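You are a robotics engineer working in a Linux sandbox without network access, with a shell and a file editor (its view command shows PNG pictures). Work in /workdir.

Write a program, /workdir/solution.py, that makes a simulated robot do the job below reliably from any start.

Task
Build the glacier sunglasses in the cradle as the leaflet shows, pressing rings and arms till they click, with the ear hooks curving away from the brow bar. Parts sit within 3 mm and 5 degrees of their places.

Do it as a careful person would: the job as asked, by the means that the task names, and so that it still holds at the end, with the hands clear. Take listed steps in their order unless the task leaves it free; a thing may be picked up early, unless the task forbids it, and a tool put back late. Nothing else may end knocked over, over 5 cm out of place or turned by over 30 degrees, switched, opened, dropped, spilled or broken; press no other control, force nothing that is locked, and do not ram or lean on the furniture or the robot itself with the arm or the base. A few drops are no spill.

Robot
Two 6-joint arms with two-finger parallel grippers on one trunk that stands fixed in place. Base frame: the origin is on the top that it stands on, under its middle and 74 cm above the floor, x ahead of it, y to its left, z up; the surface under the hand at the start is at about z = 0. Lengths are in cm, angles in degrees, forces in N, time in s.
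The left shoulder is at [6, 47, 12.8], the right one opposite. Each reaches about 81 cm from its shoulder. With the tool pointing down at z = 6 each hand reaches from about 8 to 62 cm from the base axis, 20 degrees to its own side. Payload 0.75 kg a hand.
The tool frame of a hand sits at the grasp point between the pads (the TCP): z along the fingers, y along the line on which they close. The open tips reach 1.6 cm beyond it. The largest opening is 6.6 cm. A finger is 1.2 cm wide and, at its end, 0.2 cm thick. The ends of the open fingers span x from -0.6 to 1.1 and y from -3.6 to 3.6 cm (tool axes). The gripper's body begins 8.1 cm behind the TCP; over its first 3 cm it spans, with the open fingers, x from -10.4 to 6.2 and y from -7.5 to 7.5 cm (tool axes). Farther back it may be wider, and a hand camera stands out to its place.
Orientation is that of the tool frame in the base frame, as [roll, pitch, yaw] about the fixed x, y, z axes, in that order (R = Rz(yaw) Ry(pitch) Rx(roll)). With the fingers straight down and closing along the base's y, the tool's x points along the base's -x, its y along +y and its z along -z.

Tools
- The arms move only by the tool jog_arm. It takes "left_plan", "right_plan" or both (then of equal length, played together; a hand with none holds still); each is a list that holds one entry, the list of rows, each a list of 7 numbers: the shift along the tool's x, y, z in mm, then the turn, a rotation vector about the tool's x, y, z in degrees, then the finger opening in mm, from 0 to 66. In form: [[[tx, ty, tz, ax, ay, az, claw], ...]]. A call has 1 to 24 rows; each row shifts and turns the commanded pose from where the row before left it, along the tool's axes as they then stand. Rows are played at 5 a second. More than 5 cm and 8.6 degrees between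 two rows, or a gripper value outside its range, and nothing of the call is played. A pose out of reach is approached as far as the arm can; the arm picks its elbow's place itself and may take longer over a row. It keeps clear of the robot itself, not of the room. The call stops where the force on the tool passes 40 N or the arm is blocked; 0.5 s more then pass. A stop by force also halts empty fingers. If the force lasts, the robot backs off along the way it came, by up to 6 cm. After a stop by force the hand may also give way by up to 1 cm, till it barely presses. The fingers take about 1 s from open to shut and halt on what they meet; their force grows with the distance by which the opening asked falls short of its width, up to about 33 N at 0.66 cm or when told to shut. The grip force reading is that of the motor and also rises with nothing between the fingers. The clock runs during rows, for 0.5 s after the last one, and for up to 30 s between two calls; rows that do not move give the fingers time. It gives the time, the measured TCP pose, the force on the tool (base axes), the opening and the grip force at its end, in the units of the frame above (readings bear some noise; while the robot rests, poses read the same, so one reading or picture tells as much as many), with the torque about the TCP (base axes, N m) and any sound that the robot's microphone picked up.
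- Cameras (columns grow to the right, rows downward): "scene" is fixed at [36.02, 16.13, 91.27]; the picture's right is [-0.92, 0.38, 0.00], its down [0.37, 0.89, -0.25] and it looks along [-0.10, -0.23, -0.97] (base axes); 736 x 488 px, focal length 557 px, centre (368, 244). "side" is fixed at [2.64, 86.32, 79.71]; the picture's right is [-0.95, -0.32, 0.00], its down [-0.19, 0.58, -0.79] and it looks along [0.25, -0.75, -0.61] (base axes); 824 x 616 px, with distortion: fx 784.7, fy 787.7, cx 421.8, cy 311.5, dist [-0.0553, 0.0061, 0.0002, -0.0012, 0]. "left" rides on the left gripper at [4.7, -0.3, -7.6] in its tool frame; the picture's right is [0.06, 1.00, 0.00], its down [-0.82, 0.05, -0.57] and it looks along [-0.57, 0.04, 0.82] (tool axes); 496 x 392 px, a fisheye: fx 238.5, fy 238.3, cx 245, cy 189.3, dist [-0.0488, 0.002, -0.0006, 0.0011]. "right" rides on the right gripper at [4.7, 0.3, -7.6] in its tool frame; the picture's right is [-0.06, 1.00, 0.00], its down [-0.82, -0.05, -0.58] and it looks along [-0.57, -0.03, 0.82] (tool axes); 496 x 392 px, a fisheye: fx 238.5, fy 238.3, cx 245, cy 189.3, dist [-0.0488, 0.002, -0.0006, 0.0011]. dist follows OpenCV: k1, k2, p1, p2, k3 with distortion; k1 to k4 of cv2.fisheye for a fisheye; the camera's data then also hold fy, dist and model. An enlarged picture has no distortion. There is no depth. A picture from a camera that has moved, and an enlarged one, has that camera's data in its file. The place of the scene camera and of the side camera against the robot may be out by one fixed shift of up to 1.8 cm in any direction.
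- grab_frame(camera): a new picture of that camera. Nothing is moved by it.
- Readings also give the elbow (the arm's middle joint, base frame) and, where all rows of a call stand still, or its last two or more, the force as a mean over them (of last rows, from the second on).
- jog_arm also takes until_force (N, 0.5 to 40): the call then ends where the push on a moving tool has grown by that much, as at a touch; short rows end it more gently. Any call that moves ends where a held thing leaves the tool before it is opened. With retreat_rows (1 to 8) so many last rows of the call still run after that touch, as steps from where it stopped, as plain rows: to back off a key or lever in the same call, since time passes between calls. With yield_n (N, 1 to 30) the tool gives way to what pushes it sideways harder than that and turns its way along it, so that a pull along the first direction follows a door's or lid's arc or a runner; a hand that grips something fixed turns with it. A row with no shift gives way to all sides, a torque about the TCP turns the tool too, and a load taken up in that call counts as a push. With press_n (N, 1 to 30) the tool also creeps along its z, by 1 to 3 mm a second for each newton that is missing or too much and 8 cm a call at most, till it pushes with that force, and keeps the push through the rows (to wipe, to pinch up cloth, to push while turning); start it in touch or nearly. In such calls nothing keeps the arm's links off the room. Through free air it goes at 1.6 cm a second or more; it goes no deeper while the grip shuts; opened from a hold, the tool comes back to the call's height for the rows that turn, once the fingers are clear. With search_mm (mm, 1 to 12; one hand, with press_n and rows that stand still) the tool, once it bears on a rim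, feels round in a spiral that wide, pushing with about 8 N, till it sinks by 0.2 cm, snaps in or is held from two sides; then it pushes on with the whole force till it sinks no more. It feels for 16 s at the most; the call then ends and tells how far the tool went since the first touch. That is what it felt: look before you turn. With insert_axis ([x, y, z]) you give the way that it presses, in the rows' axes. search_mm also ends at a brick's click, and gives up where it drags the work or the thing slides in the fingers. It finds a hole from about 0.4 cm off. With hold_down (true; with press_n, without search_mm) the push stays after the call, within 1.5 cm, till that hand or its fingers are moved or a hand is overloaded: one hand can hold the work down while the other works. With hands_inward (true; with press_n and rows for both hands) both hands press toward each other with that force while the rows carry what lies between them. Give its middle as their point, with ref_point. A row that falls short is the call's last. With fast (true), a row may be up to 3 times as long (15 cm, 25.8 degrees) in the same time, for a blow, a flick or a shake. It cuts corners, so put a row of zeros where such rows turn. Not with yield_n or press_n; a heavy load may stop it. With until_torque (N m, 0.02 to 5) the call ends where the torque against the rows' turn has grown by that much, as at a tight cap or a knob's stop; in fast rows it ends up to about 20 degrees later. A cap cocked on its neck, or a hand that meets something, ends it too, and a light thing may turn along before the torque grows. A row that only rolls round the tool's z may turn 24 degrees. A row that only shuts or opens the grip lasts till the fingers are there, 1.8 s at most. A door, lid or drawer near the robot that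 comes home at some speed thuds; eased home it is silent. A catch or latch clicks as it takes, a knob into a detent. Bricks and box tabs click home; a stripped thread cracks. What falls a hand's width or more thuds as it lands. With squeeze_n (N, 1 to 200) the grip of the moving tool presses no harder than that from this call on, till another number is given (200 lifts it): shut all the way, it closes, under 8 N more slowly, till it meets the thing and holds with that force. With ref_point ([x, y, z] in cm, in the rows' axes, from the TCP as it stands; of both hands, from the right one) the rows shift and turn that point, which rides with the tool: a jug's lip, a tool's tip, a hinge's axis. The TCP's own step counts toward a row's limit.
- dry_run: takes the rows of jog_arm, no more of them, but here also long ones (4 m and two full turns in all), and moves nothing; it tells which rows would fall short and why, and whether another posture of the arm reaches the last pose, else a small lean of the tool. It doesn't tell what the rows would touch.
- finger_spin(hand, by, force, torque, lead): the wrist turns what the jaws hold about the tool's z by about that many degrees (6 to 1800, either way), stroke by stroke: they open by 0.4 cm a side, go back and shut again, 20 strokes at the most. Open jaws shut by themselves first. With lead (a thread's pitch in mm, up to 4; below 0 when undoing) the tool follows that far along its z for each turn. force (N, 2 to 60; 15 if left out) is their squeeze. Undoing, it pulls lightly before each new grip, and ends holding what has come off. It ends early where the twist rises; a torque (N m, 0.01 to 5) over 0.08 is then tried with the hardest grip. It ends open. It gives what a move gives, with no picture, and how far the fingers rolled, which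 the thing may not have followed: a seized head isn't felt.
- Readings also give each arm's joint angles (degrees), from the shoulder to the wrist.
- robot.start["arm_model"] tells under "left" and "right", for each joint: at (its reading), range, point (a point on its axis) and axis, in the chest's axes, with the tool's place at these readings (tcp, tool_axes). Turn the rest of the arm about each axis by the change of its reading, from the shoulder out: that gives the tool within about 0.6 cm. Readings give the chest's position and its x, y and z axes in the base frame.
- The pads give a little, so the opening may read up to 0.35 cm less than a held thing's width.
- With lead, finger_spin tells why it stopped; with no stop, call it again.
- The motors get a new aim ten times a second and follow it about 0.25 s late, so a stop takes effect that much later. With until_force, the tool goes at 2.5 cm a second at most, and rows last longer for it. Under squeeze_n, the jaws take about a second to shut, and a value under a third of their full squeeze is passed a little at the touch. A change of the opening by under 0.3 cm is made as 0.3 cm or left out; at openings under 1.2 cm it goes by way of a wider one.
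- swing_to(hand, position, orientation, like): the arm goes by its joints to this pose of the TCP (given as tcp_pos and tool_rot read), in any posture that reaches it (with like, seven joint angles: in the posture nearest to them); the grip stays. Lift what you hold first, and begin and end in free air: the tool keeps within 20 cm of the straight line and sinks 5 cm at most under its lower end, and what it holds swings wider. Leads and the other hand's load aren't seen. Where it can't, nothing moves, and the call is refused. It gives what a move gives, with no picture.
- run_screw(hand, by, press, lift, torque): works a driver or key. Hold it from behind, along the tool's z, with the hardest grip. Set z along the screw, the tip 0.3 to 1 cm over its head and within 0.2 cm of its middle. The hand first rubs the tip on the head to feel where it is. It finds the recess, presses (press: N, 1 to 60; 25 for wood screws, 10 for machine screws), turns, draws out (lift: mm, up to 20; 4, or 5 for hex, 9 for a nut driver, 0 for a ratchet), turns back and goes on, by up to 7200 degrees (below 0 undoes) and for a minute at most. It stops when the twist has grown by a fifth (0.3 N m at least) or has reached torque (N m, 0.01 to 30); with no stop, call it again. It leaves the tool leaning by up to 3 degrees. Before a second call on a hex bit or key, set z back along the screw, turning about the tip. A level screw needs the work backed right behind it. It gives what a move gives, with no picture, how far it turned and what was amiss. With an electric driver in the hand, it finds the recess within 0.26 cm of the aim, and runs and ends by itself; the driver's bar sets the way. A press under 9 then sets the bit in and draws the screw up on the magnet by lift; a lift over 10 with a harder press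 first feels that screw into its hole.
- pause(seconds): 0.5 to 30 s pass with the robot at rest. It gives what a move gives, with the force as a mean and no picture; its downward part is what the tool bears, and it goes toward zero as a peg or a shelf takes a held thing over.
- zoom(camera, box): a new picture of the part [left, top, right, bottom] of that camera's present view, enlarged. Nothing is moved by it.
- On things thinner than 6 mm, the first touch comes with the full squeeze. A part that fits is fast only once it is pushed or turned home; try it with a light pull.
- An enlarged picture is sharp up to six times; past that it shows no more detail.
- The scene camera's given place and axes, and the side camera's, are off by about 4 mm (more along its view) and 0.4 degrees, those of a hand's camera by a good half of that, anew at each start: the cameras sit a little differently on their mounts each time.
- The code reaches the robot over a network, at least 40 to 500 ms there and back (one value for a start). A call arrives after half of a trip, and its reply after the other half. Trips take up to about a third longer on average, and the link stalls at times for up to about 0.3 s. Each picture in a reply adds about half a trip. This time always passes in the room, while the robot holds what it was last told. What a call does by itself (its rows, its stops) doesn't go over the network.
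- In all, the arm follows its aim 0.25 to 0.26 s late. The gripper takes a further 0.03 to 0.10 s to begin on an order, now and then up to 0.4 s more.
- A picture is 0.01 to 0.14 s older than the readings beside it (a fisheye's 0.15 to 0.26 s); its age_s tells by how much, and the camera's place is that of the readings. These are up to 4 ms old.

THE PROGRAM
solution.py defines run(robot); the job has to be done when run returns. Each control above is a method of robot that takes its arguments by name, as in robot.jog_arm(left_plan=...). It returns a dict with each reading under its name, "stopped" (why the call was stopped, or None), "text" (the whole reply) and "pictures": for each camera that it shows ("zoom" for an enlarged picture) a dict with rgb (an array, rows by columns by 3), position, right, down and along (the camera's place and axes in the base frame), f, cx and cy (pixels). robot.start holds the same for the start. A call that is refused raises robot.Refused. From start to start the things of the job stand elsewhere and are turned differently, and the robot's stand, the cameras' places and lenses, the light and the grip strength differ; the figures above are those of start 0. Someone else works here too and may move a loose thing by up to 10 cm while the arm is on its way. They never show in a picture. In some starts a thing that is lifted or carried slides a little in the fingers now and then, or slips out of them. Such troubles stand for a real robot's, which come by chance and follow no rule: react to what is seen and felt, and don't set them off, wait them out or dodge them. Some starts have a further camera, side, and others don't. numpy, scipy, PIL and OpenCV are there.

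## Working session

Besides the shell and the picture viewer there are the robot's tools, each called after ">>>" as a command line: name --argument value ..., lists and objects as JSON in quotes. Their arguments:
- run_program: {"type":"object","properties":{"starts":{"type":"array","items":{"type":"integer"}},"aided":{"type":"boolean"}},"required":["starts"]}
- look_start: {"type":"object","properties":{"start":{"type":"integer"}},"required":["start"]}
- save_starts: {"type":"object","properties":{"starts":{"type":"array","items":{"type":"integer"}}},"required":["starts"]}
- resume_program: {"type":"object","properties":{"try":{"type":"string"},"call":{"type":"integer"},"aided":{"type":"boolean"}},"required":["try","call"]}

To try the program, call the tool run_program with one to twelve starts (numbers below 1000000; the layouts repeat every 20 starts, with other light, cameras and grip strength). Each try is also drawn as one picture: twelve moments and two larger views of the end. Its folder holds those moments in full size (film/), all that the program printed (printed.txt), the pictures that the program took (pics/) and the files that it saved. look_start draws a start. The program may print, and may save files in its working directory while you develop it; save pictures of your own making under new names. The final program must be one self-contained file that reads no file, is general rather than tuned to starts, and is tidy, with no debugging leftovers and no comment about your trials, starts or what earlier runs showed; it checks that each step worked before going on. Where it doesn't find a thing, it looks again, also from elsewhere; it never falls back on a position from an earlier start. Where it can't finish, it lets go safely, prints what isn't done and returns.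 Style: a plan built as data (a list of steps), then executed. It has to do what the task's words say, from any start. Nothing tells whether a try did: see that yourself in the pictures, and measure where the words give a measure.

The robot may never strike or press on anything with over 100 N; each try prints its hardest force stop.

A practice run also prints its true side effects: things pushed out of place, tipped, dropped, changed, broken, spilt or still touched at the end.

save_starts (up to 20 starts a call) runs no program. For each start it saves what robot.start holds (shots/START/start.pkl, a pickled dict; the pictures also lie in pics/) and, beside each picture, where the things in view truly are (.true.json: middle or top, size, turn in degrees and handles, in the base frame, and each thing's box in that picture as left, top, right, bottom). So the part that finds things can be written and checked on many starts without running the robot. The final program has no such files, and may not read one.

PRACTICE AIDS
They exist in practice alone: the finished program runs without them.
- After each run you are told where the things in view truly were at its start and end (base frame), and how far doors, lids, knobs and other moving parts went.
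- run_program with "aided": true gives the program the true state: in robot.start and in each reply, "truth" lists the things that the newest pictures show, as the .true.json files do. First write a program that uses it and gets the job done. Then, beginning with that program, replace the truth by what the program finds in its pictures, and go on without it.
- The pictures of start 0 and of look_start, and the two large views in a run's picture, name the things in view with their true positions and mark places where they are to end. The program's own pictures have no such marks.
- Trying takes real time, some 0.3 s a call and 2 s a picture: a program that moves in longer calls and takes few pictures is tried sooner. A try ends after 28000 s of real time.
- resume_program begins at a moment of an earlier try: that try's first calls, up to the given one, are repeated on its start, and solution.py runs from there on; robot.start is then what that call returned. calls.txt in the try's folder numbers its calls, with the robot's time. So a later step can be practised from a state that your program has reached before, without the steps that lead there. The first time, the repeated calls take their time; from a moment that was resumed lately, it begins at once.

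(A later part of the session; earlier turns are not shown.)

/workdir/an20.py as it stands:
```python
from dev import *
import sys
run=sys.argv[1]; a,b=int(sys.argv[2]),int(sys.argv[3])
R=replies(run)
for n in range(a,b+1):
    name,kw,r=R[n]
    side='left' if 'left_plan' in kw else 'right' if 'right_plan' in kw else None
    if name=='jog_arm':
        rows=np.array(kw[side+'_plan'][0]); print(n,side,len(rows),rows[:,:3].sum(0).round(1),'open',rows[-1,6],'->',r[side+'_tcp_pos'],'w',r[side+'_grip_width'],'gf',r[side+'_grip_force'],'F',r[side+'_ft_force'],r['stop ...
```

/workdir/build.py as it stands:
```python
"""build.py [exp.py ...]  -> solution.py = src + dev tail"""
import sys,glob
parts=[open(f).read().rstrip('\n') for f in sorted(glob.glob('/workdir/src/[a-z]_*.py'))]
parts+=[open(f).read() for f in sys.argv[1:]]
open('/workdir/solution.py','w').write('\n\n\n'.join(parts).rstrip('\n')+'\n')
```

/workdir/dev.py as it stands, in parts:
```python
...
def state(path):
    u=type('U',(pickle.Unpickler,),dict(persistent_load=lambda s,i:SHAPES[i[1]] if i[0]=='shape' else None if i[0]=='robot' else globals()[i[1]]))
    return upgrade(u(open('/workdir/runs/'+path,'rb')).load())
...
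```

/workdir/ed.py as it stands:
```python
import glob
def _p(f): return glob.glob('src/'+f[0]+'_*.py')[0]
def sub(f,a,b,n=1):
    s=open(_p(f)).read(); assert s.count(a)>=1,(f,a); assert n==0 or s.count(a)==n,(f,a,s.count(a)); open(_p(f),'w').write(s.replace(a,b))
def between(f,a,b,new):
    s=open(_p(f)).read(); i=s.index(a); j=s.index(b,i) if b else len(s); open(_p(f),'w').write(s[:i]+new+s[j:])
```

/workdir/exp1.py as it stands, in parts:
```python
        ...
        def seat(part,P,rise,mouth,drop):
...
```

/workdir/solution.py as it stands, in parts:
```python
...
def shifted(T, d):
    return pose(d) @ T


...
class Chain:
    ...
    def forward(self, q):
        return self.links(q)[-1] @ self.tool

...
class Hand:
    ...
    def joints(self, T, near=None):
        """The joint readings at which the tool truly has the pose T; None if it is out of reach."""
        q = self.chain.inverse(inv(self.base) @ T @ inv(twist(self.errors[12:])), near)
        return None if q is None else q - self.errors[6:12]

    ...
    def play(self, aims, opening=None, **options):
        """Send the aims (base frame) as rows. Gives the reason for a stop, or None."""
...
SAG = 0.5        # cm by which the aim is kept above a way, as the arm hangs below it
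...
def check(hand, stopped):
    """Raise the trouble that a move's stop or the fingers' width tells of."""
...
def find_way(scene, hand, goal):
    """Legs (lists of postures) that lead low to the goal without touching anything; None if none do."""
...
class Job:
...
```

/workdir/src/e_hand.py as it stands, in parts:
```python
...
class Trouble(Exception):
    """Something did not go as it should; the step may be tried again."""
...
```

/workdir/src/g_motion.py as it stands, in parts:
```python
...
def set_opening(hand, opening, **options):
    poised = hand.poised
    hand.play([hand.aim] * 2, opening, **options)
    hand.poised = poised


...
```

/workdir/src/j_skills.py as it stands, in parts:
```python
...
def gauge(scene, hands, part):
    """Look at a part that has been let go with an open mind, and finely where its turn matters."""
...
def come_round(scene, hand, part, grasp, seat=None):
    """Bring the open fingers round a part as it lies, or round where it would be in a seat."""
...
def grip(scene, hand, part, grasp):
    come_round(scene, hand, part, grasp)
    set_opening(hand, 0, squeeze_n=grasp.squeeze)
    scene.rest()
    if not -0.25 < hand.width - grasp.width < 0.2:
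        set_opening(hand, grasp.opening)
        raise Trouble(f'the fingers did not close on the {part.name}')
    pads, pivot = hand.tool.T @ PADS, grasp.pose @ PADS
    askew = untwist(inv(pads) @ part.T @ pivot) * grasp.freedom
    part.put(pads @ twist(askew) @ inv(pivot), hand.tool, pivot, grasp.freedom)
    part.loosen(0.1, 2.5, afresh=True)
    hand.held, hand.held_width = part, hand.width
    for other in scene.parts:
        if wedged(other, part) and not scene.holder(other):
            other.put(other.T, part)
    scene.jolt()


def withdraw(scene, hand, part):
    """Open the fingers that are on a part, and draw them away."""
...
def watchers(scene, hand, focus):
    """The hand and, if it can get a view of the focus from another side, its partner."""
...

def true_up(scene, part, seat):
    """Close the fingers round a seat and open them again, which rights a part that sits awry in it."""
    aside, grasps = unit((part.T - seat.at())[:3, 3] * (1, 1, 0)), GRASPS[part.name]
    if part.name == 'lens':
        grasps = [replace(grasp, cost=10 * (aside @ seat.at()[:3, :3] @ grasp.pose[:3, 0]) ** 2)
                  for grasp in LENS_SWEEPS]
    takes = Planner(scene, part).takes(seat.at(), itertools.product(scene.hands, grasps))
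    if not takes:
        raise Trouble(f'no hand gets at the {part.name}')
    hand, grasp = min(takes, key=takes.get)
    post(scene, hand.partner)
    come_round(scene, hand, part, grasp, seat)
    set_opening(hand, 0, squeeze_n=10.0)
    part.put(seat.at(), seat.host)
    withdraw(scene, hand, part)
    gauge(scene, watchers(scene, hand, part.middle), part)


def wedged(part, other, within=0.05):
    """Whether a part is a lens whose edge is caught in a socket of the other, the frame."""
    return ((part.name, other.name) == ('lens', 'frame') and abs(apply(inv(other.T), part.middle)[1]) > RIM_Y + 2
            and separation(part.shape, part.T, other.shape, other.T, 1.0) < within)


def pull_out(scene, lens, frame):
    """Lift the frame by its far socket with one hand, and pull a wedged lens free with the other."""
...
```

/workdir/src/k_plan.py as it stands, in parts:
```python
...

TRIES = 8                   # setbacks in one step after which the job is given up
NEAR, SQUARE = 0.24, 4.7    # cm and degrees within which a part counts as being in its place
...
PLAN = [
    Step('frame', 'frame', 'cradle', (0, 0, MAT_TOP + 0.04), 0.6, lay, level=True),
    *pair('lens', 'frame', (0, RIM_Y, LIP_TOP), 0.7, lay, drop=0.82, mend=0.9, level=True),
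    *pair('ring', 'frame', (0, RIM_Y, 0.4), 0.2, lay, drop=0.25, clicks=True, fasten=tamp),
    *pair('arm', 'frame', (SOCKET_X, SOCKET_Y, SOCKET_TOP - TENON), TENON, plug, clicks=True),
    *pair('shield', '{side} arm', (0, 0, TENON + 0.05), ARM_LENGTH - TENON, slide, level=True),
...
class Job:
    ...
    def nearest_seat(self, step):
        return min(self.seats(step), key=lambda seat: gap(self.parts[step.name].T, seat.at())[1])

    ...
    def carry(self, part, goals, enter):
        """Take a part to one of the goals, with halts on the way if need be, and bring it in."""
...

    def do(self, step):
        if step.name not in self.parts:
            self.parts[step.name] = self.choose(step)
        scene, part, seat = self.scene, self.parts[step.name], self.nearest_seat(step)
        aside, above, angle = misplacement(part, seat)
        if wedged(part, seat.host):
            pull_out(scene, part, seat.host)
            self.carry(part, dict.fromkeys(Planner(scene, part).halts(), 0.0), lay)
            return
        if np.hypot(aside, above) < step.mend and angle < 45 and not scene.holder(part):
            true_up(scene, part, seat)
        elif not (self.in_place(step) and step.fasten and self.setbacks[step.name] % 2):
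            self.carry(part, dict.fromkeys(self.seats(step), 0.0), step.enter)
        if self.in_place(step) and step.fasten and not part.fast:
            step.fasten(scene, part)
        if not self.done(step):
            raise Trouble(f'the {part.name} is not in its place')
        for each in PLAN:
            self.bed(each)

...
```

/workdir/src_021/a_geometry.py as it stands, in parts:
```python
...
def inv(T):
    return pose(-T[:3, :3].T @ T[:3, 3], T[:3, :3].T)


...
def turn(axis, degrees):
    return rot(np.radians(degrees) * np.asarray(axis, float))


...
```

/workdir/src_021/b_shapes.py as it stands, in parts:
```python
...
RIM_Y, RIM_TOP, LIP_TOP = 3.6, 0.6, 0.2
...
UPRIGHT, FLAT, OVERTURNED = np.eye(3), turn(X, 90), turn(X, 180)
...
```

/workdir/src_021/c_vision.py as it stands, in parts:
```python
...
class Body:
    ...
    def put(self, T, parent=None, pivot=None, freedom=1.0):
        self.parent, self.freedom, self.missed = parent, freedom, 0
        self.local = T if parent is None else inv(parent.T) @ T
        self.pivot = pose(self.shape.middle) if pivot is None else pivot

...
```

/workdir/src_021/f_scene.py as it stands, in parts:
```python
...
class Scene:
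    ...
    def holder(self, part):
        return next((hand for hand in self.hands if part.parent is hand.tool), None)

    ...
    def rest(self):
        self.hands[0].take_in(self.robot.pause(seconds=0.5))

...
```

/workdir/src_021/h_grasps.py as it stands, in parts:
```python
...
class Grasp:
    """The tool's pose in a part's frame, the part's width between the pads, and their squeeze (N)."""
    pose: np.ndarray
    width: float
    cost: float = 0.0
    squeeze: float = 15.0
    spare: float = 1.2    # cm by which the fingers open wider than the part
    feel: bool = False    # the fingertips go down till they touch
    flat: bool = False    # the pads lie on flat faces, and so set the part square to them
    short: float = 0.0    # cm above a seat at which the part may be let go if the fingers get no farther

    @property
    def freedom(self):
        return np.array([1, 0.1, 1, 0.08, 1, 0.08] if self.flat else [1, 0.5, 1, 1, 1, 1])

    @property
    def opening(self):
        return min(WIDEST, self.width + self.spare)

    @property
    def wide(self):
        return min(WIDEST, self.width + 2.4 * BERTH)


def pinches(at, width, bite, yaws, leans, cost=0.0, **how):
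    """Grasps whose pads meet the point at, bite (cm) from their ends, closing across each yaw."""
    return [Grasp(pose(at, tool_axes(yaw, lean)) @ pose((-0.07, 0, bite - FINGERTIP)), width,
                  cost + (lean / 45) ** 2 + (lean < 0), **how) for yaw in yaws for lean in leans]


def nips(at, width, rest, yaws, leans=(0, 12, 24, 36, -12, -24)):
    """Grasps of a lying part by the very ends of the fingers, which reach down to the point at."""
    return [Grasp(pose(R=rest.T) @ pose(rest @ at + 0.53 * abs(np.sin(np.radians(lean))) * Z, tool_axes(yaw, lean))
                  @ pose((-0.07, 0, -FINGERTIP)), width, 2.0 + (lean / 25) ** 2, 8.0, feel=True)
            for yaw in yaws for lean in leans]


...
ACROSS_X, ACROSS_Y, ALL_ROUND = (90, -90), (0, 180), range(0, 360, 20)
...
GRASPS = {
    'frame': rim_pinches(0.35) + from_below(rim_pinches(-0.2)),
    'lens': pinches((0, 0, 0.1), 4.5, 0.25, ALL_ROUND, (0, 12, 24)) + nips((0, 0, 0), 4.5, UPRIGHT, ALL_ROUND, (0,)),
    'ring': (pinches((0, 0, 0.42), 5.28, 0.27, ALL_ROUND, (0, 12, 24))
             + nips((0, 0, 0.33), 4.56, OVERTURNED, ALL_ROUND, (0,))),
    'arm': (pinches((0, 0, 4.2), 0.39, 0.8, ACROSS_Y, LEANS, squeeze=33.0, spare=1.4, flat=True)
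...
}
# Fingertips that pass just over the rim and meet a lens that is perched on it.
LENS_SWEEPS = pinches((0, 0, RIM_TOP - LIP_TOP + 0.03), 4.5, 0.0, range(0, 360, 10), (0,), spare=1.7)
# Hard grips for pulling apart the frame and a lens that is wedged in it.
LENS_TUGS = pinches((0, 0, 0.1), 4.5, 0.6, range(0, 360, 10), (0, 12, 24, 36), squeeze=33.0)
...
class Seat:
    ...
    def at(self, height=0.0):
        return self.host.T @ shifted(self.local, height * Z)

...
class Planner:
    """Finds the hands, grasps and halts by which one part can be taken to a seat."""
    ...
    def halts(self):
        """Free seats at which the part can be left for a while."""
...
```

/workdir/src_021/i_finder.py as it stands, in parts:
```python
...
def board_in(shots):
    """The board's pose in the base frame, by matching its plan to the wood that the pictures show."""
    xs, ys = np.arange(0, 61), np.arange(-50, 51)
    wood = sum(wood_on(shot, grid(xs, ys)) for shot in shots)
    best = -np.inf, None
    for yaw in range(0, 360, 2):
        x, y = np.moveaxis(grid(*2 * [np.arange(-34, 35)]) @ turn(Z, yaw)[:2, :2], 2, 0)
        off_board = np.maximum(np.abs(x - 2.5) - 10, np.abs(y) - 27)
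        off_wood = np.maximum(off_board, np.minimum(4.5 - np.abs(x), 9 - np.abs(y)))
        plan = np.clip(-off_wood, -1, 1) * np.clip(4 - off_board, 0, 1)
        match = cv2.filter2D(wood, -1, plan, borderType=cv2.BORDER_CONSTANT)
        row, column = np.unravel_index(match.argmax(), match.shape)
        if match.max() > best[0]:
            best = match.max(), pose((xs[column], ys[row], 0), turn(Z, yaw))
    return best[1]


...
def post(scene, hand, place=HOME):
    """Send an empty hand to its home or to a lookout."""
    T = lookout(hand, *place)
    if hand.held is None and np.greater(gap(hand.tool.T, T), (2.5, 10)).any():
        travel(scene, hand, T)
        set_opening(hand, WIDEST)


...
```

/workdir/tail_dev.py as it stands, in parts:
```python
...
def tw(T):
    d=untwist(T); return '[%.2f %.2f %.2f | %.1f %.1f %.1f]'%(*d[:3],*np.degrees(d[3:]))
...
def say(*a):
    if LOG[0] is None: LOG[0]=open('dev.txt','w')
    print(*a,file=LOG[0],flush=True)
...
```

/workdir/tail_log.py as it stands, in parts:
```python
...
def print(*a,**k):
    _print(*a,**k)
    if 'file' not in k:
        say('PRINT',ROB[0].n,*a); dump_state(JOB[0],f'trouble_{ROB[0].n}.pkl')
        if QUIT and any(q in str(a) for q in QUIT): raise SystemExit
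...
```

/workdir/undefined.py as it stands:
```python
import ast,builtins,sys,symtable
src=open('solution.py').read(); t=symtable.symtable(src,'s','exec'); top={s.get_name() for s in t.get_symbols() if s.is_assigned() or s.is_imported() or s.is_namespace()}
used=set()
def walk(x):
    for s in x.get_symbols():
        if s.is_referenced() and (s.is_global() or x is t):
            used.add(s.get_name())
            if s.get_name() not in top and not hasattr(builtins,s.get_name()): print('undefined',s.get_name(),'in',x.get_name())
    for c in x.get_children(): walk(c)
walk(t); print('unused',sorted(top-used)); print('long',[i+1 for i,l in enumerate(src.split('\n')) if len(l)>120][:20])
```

```bash
cd /workdir && cat > an42.py <<'E'
import glob,re,collections,numpy as np
D=collections.defaultdict(list)
for f in sorted(glob.glob('runs/018*/dev.txt')+glob.glob('runs/021*/dev.txt')):
    k=None
    for l in open(f):
        m=re.match(r'grip@\d+ (\w+)',l)
        if m: k=m[1]
        m=re.match(r' =grip@(\d+) \[(\S+) (\S+) (\S+) ',l)
        if m: D[k].append((float(m[4]),float(m[2]),f[5:16],m[1]))
for k,v in D.items():
    z=np.array([a[0] for a in v]); x=np.array([a[1] for a in v]); print(k,len(v),'z',np.percentile(z,[0,10,50,90,100]).round(2),'x',np.percentile(x,[0,10,50,90,100]).round(2),[a for a in v if abs(a[0])>.25 or abs(a[1])>.25])
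E
python an42.py; grep -v "look@" runs/021_start56/dev.txt | grep -n "PRINT" | head -3; grep -v "look@" runs/021_start56/dev.txt | grep -B22 -m1 "PRINT" | cut -c1-160
```

```text
frame 38 z [-0.07 -0.01  0.04  0.17  0.23] x [-0.13 -0.07 -0.    0.07  0.16] []
lens 55 z [-0.09 -0.01  0.05  0.15  0.31] x [-0.34 -0.16 -0.03  0.06  0.08] [(0.03, -0.34, '018_start21', '376'), (-0.01, -0.27, '018_start21', '472'), (0.31, -0.02, '018_start38', '551')]
ring 46 z [-0.1  -0.04  0.07  0.24  0.58] x [-0.24 -0.13 -0.04  0.04  0.19] [(0.28, -0.09, '018_start21', '607'), (0.26, 0.02, '018_start23', '365'), (0.29, -0.03, '018_start37', '421'), (0.58, 0.19, '021_start56', '330')]
arm 44 z [-0.09 -0.04  0.06  0.17  0.28] x [-0.2  -0.11 -0.03  0.08  0.12] [(0.28, 0.09, '018_start27', '715')]
shield 60 z [-0.11 -0.06  0.1   0.23  0.42] x [-0.27 -0.14 -0.01  0.1   0.2 ] [(0.39, -0.12, '018_start21', '1025'), (0.42, 0.2, '018_start23', '864'), (0.42, 0.1, '018_start27', '963'), (0.26, -0.06, '018_start31', '930'), (0.04, -0.27, '018_start38', '1161'), (0.35, 0.04, '018_start38', '1199')]
hook 42 z [-0.09 -0.03  0.06  0.15  0.24] x [-0.24 -0.14 -0.05  0.04  0.11] []
102:PRINT 354 left ring: something holds the left hand up
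109:PRINT 376 left ring: something holds the left hand up
116:PRINT 399 left ring: something holds the left hand up
 =ease [0.04 -3.45 3.68 | 0.7 -0.1 1.0] F3 w4.44 c0
let_go@292 left F3 w4.44 c0
 =advance@298 1.0 1.00 True F-1 w4.93 c0
 =advance@301 1.0 1.50 True F-7 w6.61 c0
 =behold@306 lens [-0.02 -3.57 0.22 | -2.2 0.6 0.6] TRUE 0.1 -3.5 2.9 yaw 1 tilt 0 ERR -0.0 0.0 0.1
    refit lens [0.01 0.02 0.03 | -1.0 0.4 0.1] 98 0.81 0.9s TRUE 0.1 -3.5 2.9 yaw 1 tilt 0 ERR -0.0 0.1 0.1
 =gauge@306 lens [-0.01 -3.56 0.25 | -3.2 1.0 0.7] TRUE 0.1 -3.5 2.9 yaw 1 tilt 0 ERR -0.0 0.1 0.1
DONE right lens [-0.01 -3.56 0.20 | -0.0 0.0 0.7] TRUE 0.1 -3.5 2.9 yaw 1 tilt 0 ERR -0.0 0.0 0.0
#### left ring @306 t=497
 =first_leg@306 ring 0.4 left w5.3/12 goal
 =first_leg@306 ring 0.7 right w5.3/24 goal
 =first_leg@306 ring 0.4 left w5.3/12 goal
grip@308 ring [-2.02 -13.51 1.63 | -0.1 0.2 0.2]
 =behold@313 ring [-2.02 -13.52 1.68 | 0.4 0.1 0.2] TRUE -2.0 -13.5 1.9 yaw 0 tilt 0 ERR -0.0 -0.0 0.0
 =behold@322 ring [-2.03 -13.50 1.67 | 0.4 0.0 0.2] TRUE -2.0 -13.5 1.9 yaw 0 tilt 0 ERR -0.0 -0.0 0.0
 =advance@328 -1.0 0.23 True F3 w6.61 c0
 =grip@330 [0.19 -0.02 0.58 | -0.3 0.4 -0.1] F-1 w5.22 c0
 =advance@334 1.0 1.00 True F-4 w5.22 c0
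 =behold@337 ring [-0.19 -0.00 -0.64 | 0.1 -1.1 -0.4] TRUE -2.1 -13.5 3.1 yaw 0 tilt 0 ERR -0.0 -0.0 -0.0
 =behold@343 ring [-0.18 -0.00 -0.65 | 0.2 -1.4 -0.8] TRUE 0.1 3.6 6.5 yaw 0 tilt 0 ERR -0.1 0.0 0.0
 =behold@352 ring [-0.17 0.01 -0.66 | 0.4 -1.1 -0.9] TRUE 0.1 3.7 4.9 yaw 0 tilt 1 ERR -0.1 0.0 0.0
    refit ring [0.00 0.00 0.00 | -0.0 0.0 0.3] 186 0.78 3.3s TRUE 0.1 3.7 4.9 yaw 0 tilt 1 ERR -0.1 0.0 0.0
PRINT 354 left ring: something holds the left hand up
```

```bash
cd /workdir && cat > /tmp/e1.py <<'E'
from ed import *
sub('i','for yaw in range(0, 360, 2):','for yaw in range(-60, 61, 2):')
sub('j','''    set_opening(hand, 0, squeeze_n=grasp.squeeze)
    scene.rest()
    if not -0.25 < hand.width - grasp.width < 0.2:
        set_opening(hand, grasp.opening)
        raise Trouble(f'the fingers did not close on the {part.name}')
''','''    set_opening(hand, 0, squeeze_n=grasp.squeeze)
    scene.rest()
    deeper = (inv(part.T @ grasp.pose) @ hand.tool.T)[2, 3]
    if not -0.25 < hand.width - grasp.width < 0.2 or deeper > 0.07 * hand.width + 0.45 * (hand.width < 3):
        set_opening(hand, grasp.opening)
        raise Trouble(f'the fingers did not close on the {part.name} as they should')
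''')
sub('j',"deeper > 0.07 * hand.width + 0.45 * (hand.width < 3):","deeper > grasp.leeway:")
sub('h','''    short: float = 0.0    # cm above a seat at which the part may be let go if the fingers get no farther
''','''    short: float = 0.0    # cm above a seat at which the part may be let go if the fingers get no farther
    leeway: float = 0.6   # cm by which the hand may sink in closing
''')
sub('h',"'lens': pinches((0, 0, 0.1), 4.5, 0.25, ALL_ROUND, (0, 12, 24)) + nips((0, 0, 0), 4.5, UPRIGHT, ALL_ROUND, (0,)),",
"""'lens': (pinches((0, 0, 0.1), 4.5, 0.25, ALL_ROUND, (0, 12, 24), leeway=0.33)
             + nips((0, 0, 0), 4.5, UPRIGHT, ALL_ROUND, (0,))),""")
sub('h',"(pinches((0, 0, 0.42), 5.28, 0.27, ALL_ROUND, (0, 12, 24))","(pinches((0, 0, 0.42), 5.28, 0.27, ALL_ROUND, (0, 12, 24), leeway=0.33)")
sub('h','''# Fingertips that pass just over the rim and meet a lens that is perched on it.
LENS_SWEEPS = pinches((0, 0, RIM_TOP - LIP_TOP + 0.03), 4.5, 0.0, range(0, 360, 10), (0,), spare=1.7)
''','')
between('j','def true_up(','def wedged(','''def strokes(aside):
    """Grasps of which one fingertip comes down on a lens where, lying aside of its seat, it overhangs the rim."""
    heading = np.degrees(np.arctan2(aside[1], aside[0]))
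    return [grasp for skew in (0, 15, -15, 30, -30)
            for grasp in pinches(aside + turn(Z, heading + skew) @ (-1.1, 0, RIM_TOP + 0.1), 5.9, 0.0,
                                 np.add(ACROSS_X, heading + skew), (0,), abs(skew) / 10, spare=0.1, feel=True)]


def true_up(scene, part, seat):
    """Right a part that sits awry in its seat: draw a lens in with a fingertip, close the fingers round another."""
    aside = (inv(seat.at()) @ part.T)[:3, 3] * (1, 1, 0)
    grasps = strokes(aside) if part.name == 'lens' else GRASPS[part.name]
    takes = Planner(scene, part).takes(seat.at(), itertools.product(scene.hands, grasps))
    if not takes:
        raise Trouble(f'no hand gets at the {part.name}')
    hand, grasp = min(takes, key=takes.get)
    post(scene, hand.partner)
    come_round(scene, hand, part, grasp, seat)
    set_opening(hand, hand.opening - 2 * np.linalg.norm(aside) - 0.3 if part.name == 'lens' else 0, squeeze_n=10.0)
    part.put(seat.at(), seat.host)
    withdraw(scene, hand, part)
    gauge(scene, watchers(scene, hand, part.middle), part)


''')
sub('k','TRIES = 8  ','TRIES = 10 ')
sub('k','''        if wedged(part, seat.host):
            pull_out(scene, part, seat.host)
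            self.carry(part, dict.fromkeys(Planner(scene, part).halts(), 0.0), lay)
            return
''','''        if wedged(part, seat.host):
            pull_out(scene, part, seat.host)
            return self.park(part)
        if scene.holder(part) and self.setbacks[step.name] % 4 == 0:
            return self.park(part)
''')
sub('k','''    def do(self, step):''','''    def park(self, part):
        """Set a held part down, so that it can be taken with a better grasp."""
        self.carry(part, dict.fromkeys(Planner(self.scene, part).halts(), 0.0), lay)

    def do(self, step):''')
E
python /tmp/e1.py && cat > cfg.py <<'E'
RESUME='021_start53/state_265.pkl'; STOP='right lens'; TMAX=900
E
python build.py tail_dev.py tail_log.py cfg.py && python undefined.py; ls runs/021_start53/state_*; python - <<'E'
from dev import *
job=state('021_start53/state_265.pkl'); sc=job.scene; step=PLAN[1]; part=job.parts[step.name]; seat=job.nearest_seat(step)
for a in range(0,360,30):
  for d in (.2,.7):
    aside=turn(Z,a)@(d,0,0); takes=Planner(sc,part).takes(seat.at(), itertools.product(sc.hands, strokes(aside)))
    print(a,d,len(takes),round(min(takes.values(),default=-1),1),end=' | ')
E
```

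```text
unused ['HOOK_NIPS', 'io']
long [2265, 2268, 2283, 2293, 2294, 2299, 2313, 2317, 2330, 2354, 2356, 2373, 2378, 2399]
runs/021_start53/state_101.pkl
runs/021_start53/state_1110.pkl
runs/021_start53/state_1282.pkl
runs/021_start53/state_1441.pkl
runs/021_start53/state_1526.pkl
runs/021_start53/state_205.pkl
runs/021_start53/state_265.pkl
runs/021_start53/state_321.pkl
runs/021_start53/state_396.pkl
runs/021_start53/state_449.pkl
runs/021_start53/state_504.pkl
runs/021_start53/state_575.pkl
runs/021_start53/state_608.pkl
runs/021_start53/state_682.pkl
runs/021_start53/state_810.pkl
runs/021_start53/state_905.pkl
runs/021_start53/state_997.pkl
0 0.2 18 0.5 | 0 0.7 18 0.5 | 30 0.2 19 0.5 | 30 0.7 19 0.5 | 60 0.2 19 0.5 | 60 0.7 19 0.7 | 90 0.2 20 0.6 | 90 0.7 20 0.8 | 120 0.2 18 0.5 | 120 0.7 18 0.5 | 150 0.2 18 0.5 | 150 0.7 18 0.5 | 180 0.2 18 0.5 | 180 0.7 18 0.5 | 210 0.2 19 0.5 | 210 0.7 15 0.5 | 240 0.2 19 1.0 | 240 0.7 11 2.0 | 270 0.2 20 1.0 | 270 0.7 12 2.1 | 300 0.2 19 0.5 | 300 0.7 14 0.5 | 330 0.2 19 0.5 | 330 0.7 18 0.5 | 
```

>>> resume_program --try "021_start53" --call 265 --aided true

```text
start 53: the program ran to its end; ended at 564 s after 57 calls; force stops 0; side effects: none; picture: runs/022_start53/film.png
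truly, at the start (base frame, cm): glacier frame middle [39.6, 19.1, 2.0], turned -162.0 degrees; dark lens middle [31.0, 21.2, 1.9], turned -90.0 degrees; side shield middle [42.9, -8.6, 2.1], turned -99.0 degrees; ear hook middle [41.1, -20.3, 3.7], turned -90.0 degrees; dark lens middle [31.0, 12.2, 1.9], turned -90.0 degrees; side shield middle [47.5, -15.6, 0.5], turned -97.0 degrees; ear hook middle [41.1, -24.8, 3.7], turned -90.0 degrees; lens ring middle [31.0, -13.8, 1.9], turned -90.0 degrees; temple arm middle [42.7, 2.8, 6.4], turned -90.0 degrees; lens ring middle [31.0, -22.8, 1.9], turned -90.0 degrees; temple arm middle [42.7, -3.2, 6.4], turned -90.0 degrees; frame cradle middle [33.0, -0.3, 1.9], turned -90.0 degrees; small parts board middle [35.5, -0.3, 1.7], turned -90.0 degrees; glacier sunglasses leaflet middle [59.5, 1.1, 13.3], turned -88.0 degrees
truly, at the end (base frame, cm): glacier frame middle [32.9, -0.4, 3.2], turned -90.0 degrees; dark lens middle [30.8, 21.2, 1.9], turned -90.0 degrees; side shield middle [42.8, -8.5, 2.1], turned -99.0 degrees; ear hook middle [41.1, -20.2, 3.7], turned -90.0 degrees; dark lens middle [32.9, 3.2, 2.9], turned -88.0 degrees; side shield middle [47.5, -15.6, 0.5], turned -97.0 degrees; ear hook middle [41.1, -24.7, 3.7], turned -90.0 degrees; lens ring middle [30.9, -13.8, 1.9], turned -90.0 degrees; temple arm middle [42.6, 2.9, 6.4], turned -90.0 degrees; lens ring middle [31.0, -22.8, 1.9], turned -90.0 degrees; temple arm middle [42.6, -3.1, 6.4], turned -90.0 degrees; frame cradle middle [32.9, -0.3, 1.9], turned -90.0 degrees; small parts board middle [35.4, -0.2, 1.7], turned -90.0 degrees; glacier sunglasses leaflet middle [59.5, 1.1, 13.3], turned -88.0 degrees
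```

```bash
cd /workdir && grep -v "look@" runs/022_start53/dev.txt | cut -c1-160; python an20.py 022_start53 10 45 | cut -c1-150
```

```text
search@265 lens missed 0
examine@265 lens [0.   3.49 2.95]
    refit lens [-0.16 0.07 0.34 | 5.1 8.7 1.7] 88 0.86 0.8s TRUE -0.2 3.6 3.2 yaw 1 tilt 8 ERR 0.1 -0.1 0.1
 =examine@281 True [-0.16 3.56 3.18 | 5.1 8.4 1.8] TRUE -0.2 3.6 3.2 yaw 1 tilt 8 ERR 0.1 -0.1 0.1
#### left lens @281 t=484
true_up@281 lens
 =behold@286 lens [-0.14 3.73 0.56 | 3.9 8.3 1.8] TRUE -0.2 3.6 3.2 yaw 1 tilt 8 ERR 0.1 0.0 0.1
 =behold@298 lens [-0.15 3.73 0.53 | 3.4 7.7 1.7] TRUE -0.2 3.6 3.2 yaw 1 tilt 8 ERR 0.0 0.0 0.1
 =advance@303 -1.0 0.62 False F11 w6.02 c0
 =advance@311 1.0 1.00 True F-6 w5.78 c0
 =advance@314 1.0 1.50 True F-6 w6.60 c0
 =behold@322 lens [0.06 3.63 0.20 | -0.6 1.7 0.1] TRUE 0.0 3.5 2.9 yaw 2 tilt 0 ERR 0.0 0.0 0.1
    refit lens [0.00 0.02 0.01 | -0.6 0.4 0.1] 96 0.86 0.9s TRUE 0.0 3.5 2.9 yaw 2 tilt 0 ERR 0.0 0.0 0.1
 =gauge@322 lens [0.06 3.65 0.22 | -1.3 2.1 0.3] TRUE 0.0 3.5 2.9 yaw 2 tilt 0 ERR 0.0 0.0 0.1
DONE left lens [0.06 3.65 0.20 | -0.0 0.0 0.3] TRUE 0.0 3.5 2.9 yaw 2 tilt 0 ERR 0.0 0.0 0.0
#### right lens @322 t=564
10 left 6 [16.2 -7.3 -6.9] open 66.0 -> [29.25, 8.17, 11.38] w 6.6 gf 0.1 F [4.9, -8.8, -0.4]  []
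11 left 2 [0. 0. 0.] open 66.0 -> [29.25, 8.18, 11.39] w 6.6 gf 0.0 F [5.1, -9.4, -0.6]  []
17 left 2 [0. 0. 0.] open 66.0 -> [29.2, 8.22, 11.43] w 6.6 gf 0.0 F [4.0, -7.0, -1.4]  []
18 left 15 [-56.9  12.3  43. ] open 66.0 -> [33.61, 3.59, 9.89] w 6.6 gf 0.0 F [-9.2, 12.8, -2.3]  []
22 left 15 [-1.4  2.9 17.7] open 66.0 -> [33.8, 3.08, 8.58] w 6.6 gf 0.0 F [0.8, -2.8, 3.6]  []
23 left 18 [ 2.1 -1.   4.7] open 66.0 -> [33.79, 3.29, 8.08] w 6.6 gf 0.0 F [1.3, -2.5, 4.3]  []
24 left 19 [ 0.1 -0.4 -0.2] open 66.0 -> [33.78, 3.31, 8.06] w 6.6 gf 0.1 F [1.4, -3.2, 4.9]  []
25 left 19 [-0.  -0.2 -0.2] open 66.0 -> [33.73, 3.38, 7.67] w 6.6 gf 0.0 F [3.6, -6.3, 2.9]  []
26 left 19 [-0.3 -0.  -2. ] open 66.0 -> [33.74, 3.36, 7.9] w 6.6 gf 0.1 F [3.8, -5.9, 4.0]  []
27 left 19 [-0.2 -0.  -0.9] open 66.0 -> [33.78, 3.33, 8.11] w 6.6 gf 0.0 F [3.5, -5.0, 3.2]  []
28 left 19 [-0.1 -0.2  0. ] open 66.0 -> [33.75, 3.35, 7.91] w 6.6 gf 0.1 F [4.0, -6.4, 2.4]  []
29 left 2 [0. 0. 0.] open 60.0 -> [33.75, 3.36, 7.9] w 6.0 gf 0.0 F [-1.0, 1.0, -0.2]  []
30 left 17 [-0.   0.5  7.9] open 60.0 -> [33.76, 3.34, 7.26] w 6.0 gf 0.1 F [3.6, -5.9, 3.0]  []
34 left 15 [ 0.2  1.  13.8] open 60.0 -> [33.81, 3.23, 6.16] w 6.0 gf 0.1 F [0.9, 0.5, 4.0]  []
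35 left 18 [ 0.6 -0.5  3.1] open 60.0 -> [33.76, 3.31, 5.82] w 6.0 gf 0.2 F [3.1, -3.1, 3.9]  []
36 left 4 [0.1 0.2 2.5] open 60.0 -> [33.75, 3.33, 5.61] w 6.0 gf 0.1 F [-1.6, 1.3, 3.3]  []
37 left 4 [0.1 0.2 2.5] open 60.0 -> [33.75, 3.31, 5.46] w 6.0 gf 0.1 F [1.2, -2.4, 2.8]  []
38 left 4 [0.1 0.2 2.5] open 60.0 -> [33.76, 3.29, 5.44] w 6.02 gf 0.2 F [1.4, -1.6, 11.0]  []
39 left 4 [-0.2 -0.3 -5.4] open 60.0 -> [33.76, 3.29, 5.45] w 6.0 gf 0.1 F [1.1, -0.1, 3.0]  []
40 left 2 [0. 0. 0.] open 53.75287773511984 -> [33.6, 3.45, 5.39] w 5.28 gf 0.1 F [-5.1, 8.6, -0.1]  []
41 left 2 [0. 0. 0.] open 57.800000000000004 -> [33.61, 3.45, 5.34] w 5.78 gf 0.0 F [-7.4, 11.8, 0.2]  []
42 left 3 [-0.3 -0.4 -7. ] open 57.800000000000004 -> [33.54, 3.54, 5.52] w 5.78 gf 0.0 F [-6.5, 8.5, -2.3]  []
43 left 3 [-0.7  0.2 -7. ] open 57.800000000000004 -> [33.54, 3.54, 5.8] w 5.78 gf 0.0 F [-2.4, 3.7, -3.2]  []
44 left 3 [-0.6  0.3 -5.4] open 57.800000000000004 -> [33.62, 3.54, 6.04] w 5.78 gf 0.1 F [0.1, 0.6, -4.3]  []
45 left 2 [-0.6  0.  -3. ] open 57.800000000000004 -> [33.64, 3.43, 6.21] w 5.78 gf 0.0 F [5.3, -10.1, -2.0]  []
```

```bash
cd /workdir
cat > cfg_drop.py <<'E'
N_=int(re.findall(r'start(\d+)',os.getcwd())[-1]) if 'start' in os.getcwd() else 60
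KIND_,WHEN_=[('ring','a'),('ring','b'),('ring','c'),('arm','a'),('arm','b'),('arm','c'),('hook','a'),('hook','b'),('hook','c'),('shield','b'),('shield','c'),('arm','c')][(N_-60)%12]
SKIP={'ring':('arm','shield','hook'),'arm':('ring','shield','hook'),'hook':('ring','shield'),'shield':('ring','hook')}[KIND_]
TMAX=3000
ARMED_=[False,False]; RND_=np.random.default_rng(N_); OFF_=set()
def HOOK(job,step):
    if step.name==('right ' if N_%2 else 'left ')+KIND_ and not ARMED_[1]: ARMED_[:]=True,True
def drop_(hand,when):
    if ARMED_[0] and when==WHEN_ and hand.held:
        ARMED_[0]=False; say('DROP',when,tw(hand.held.T))
        hand.play([hand.aim]*2,hand.width+1.0); hand.play([hand.aim]*2,0); check(hand,None)
_ex=extricate
def extricate(scene,hand): _ex(scene,hand); drop_(hand,'a')
_wa=watchers
def watchers(scene,hand,focus): drop_(hand,'b'); return _wa(scene,hand,focus)
_tr=travel
def travel(scene,hand,T):
    if ARMED_[0] and WHEN_=='c' and hand.held:
        qs=sum(find_way(scene,hand,hand.joints(T)),[]); qs=qs[:max(1,int(len(qs)*RND_.uniform(.35,.8)))]
        hand.play([shifted(hand.chain.forward(q),SAG*Z) for q in qs]); drop_(hand,'c')
    _tr(scene,hand,T)
_carry=Job.carry
def carry(self,part,goals,enter):
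    if part.name=='lens' and part not in OFF_ and next(iter(goals)).host.name=='frame':
        OFF_.add(part); d=turn(Z,RND_.uniform(0,360))@X*RND_.choice([.2,.25,.3,.4,.55]); say('OFFSET',d)
        goals={replace(s,local=shifted(s.local,d)):c for s,c in goals.items()}
    _carry(self,part,goals,enter)
Job.carry=carry
E
python build.py tail_dev.py tail_log.py cfg_drop.py && python -c "
import ast;ast.parse(open('solution.py').read())"
```

```text
(no output)
```

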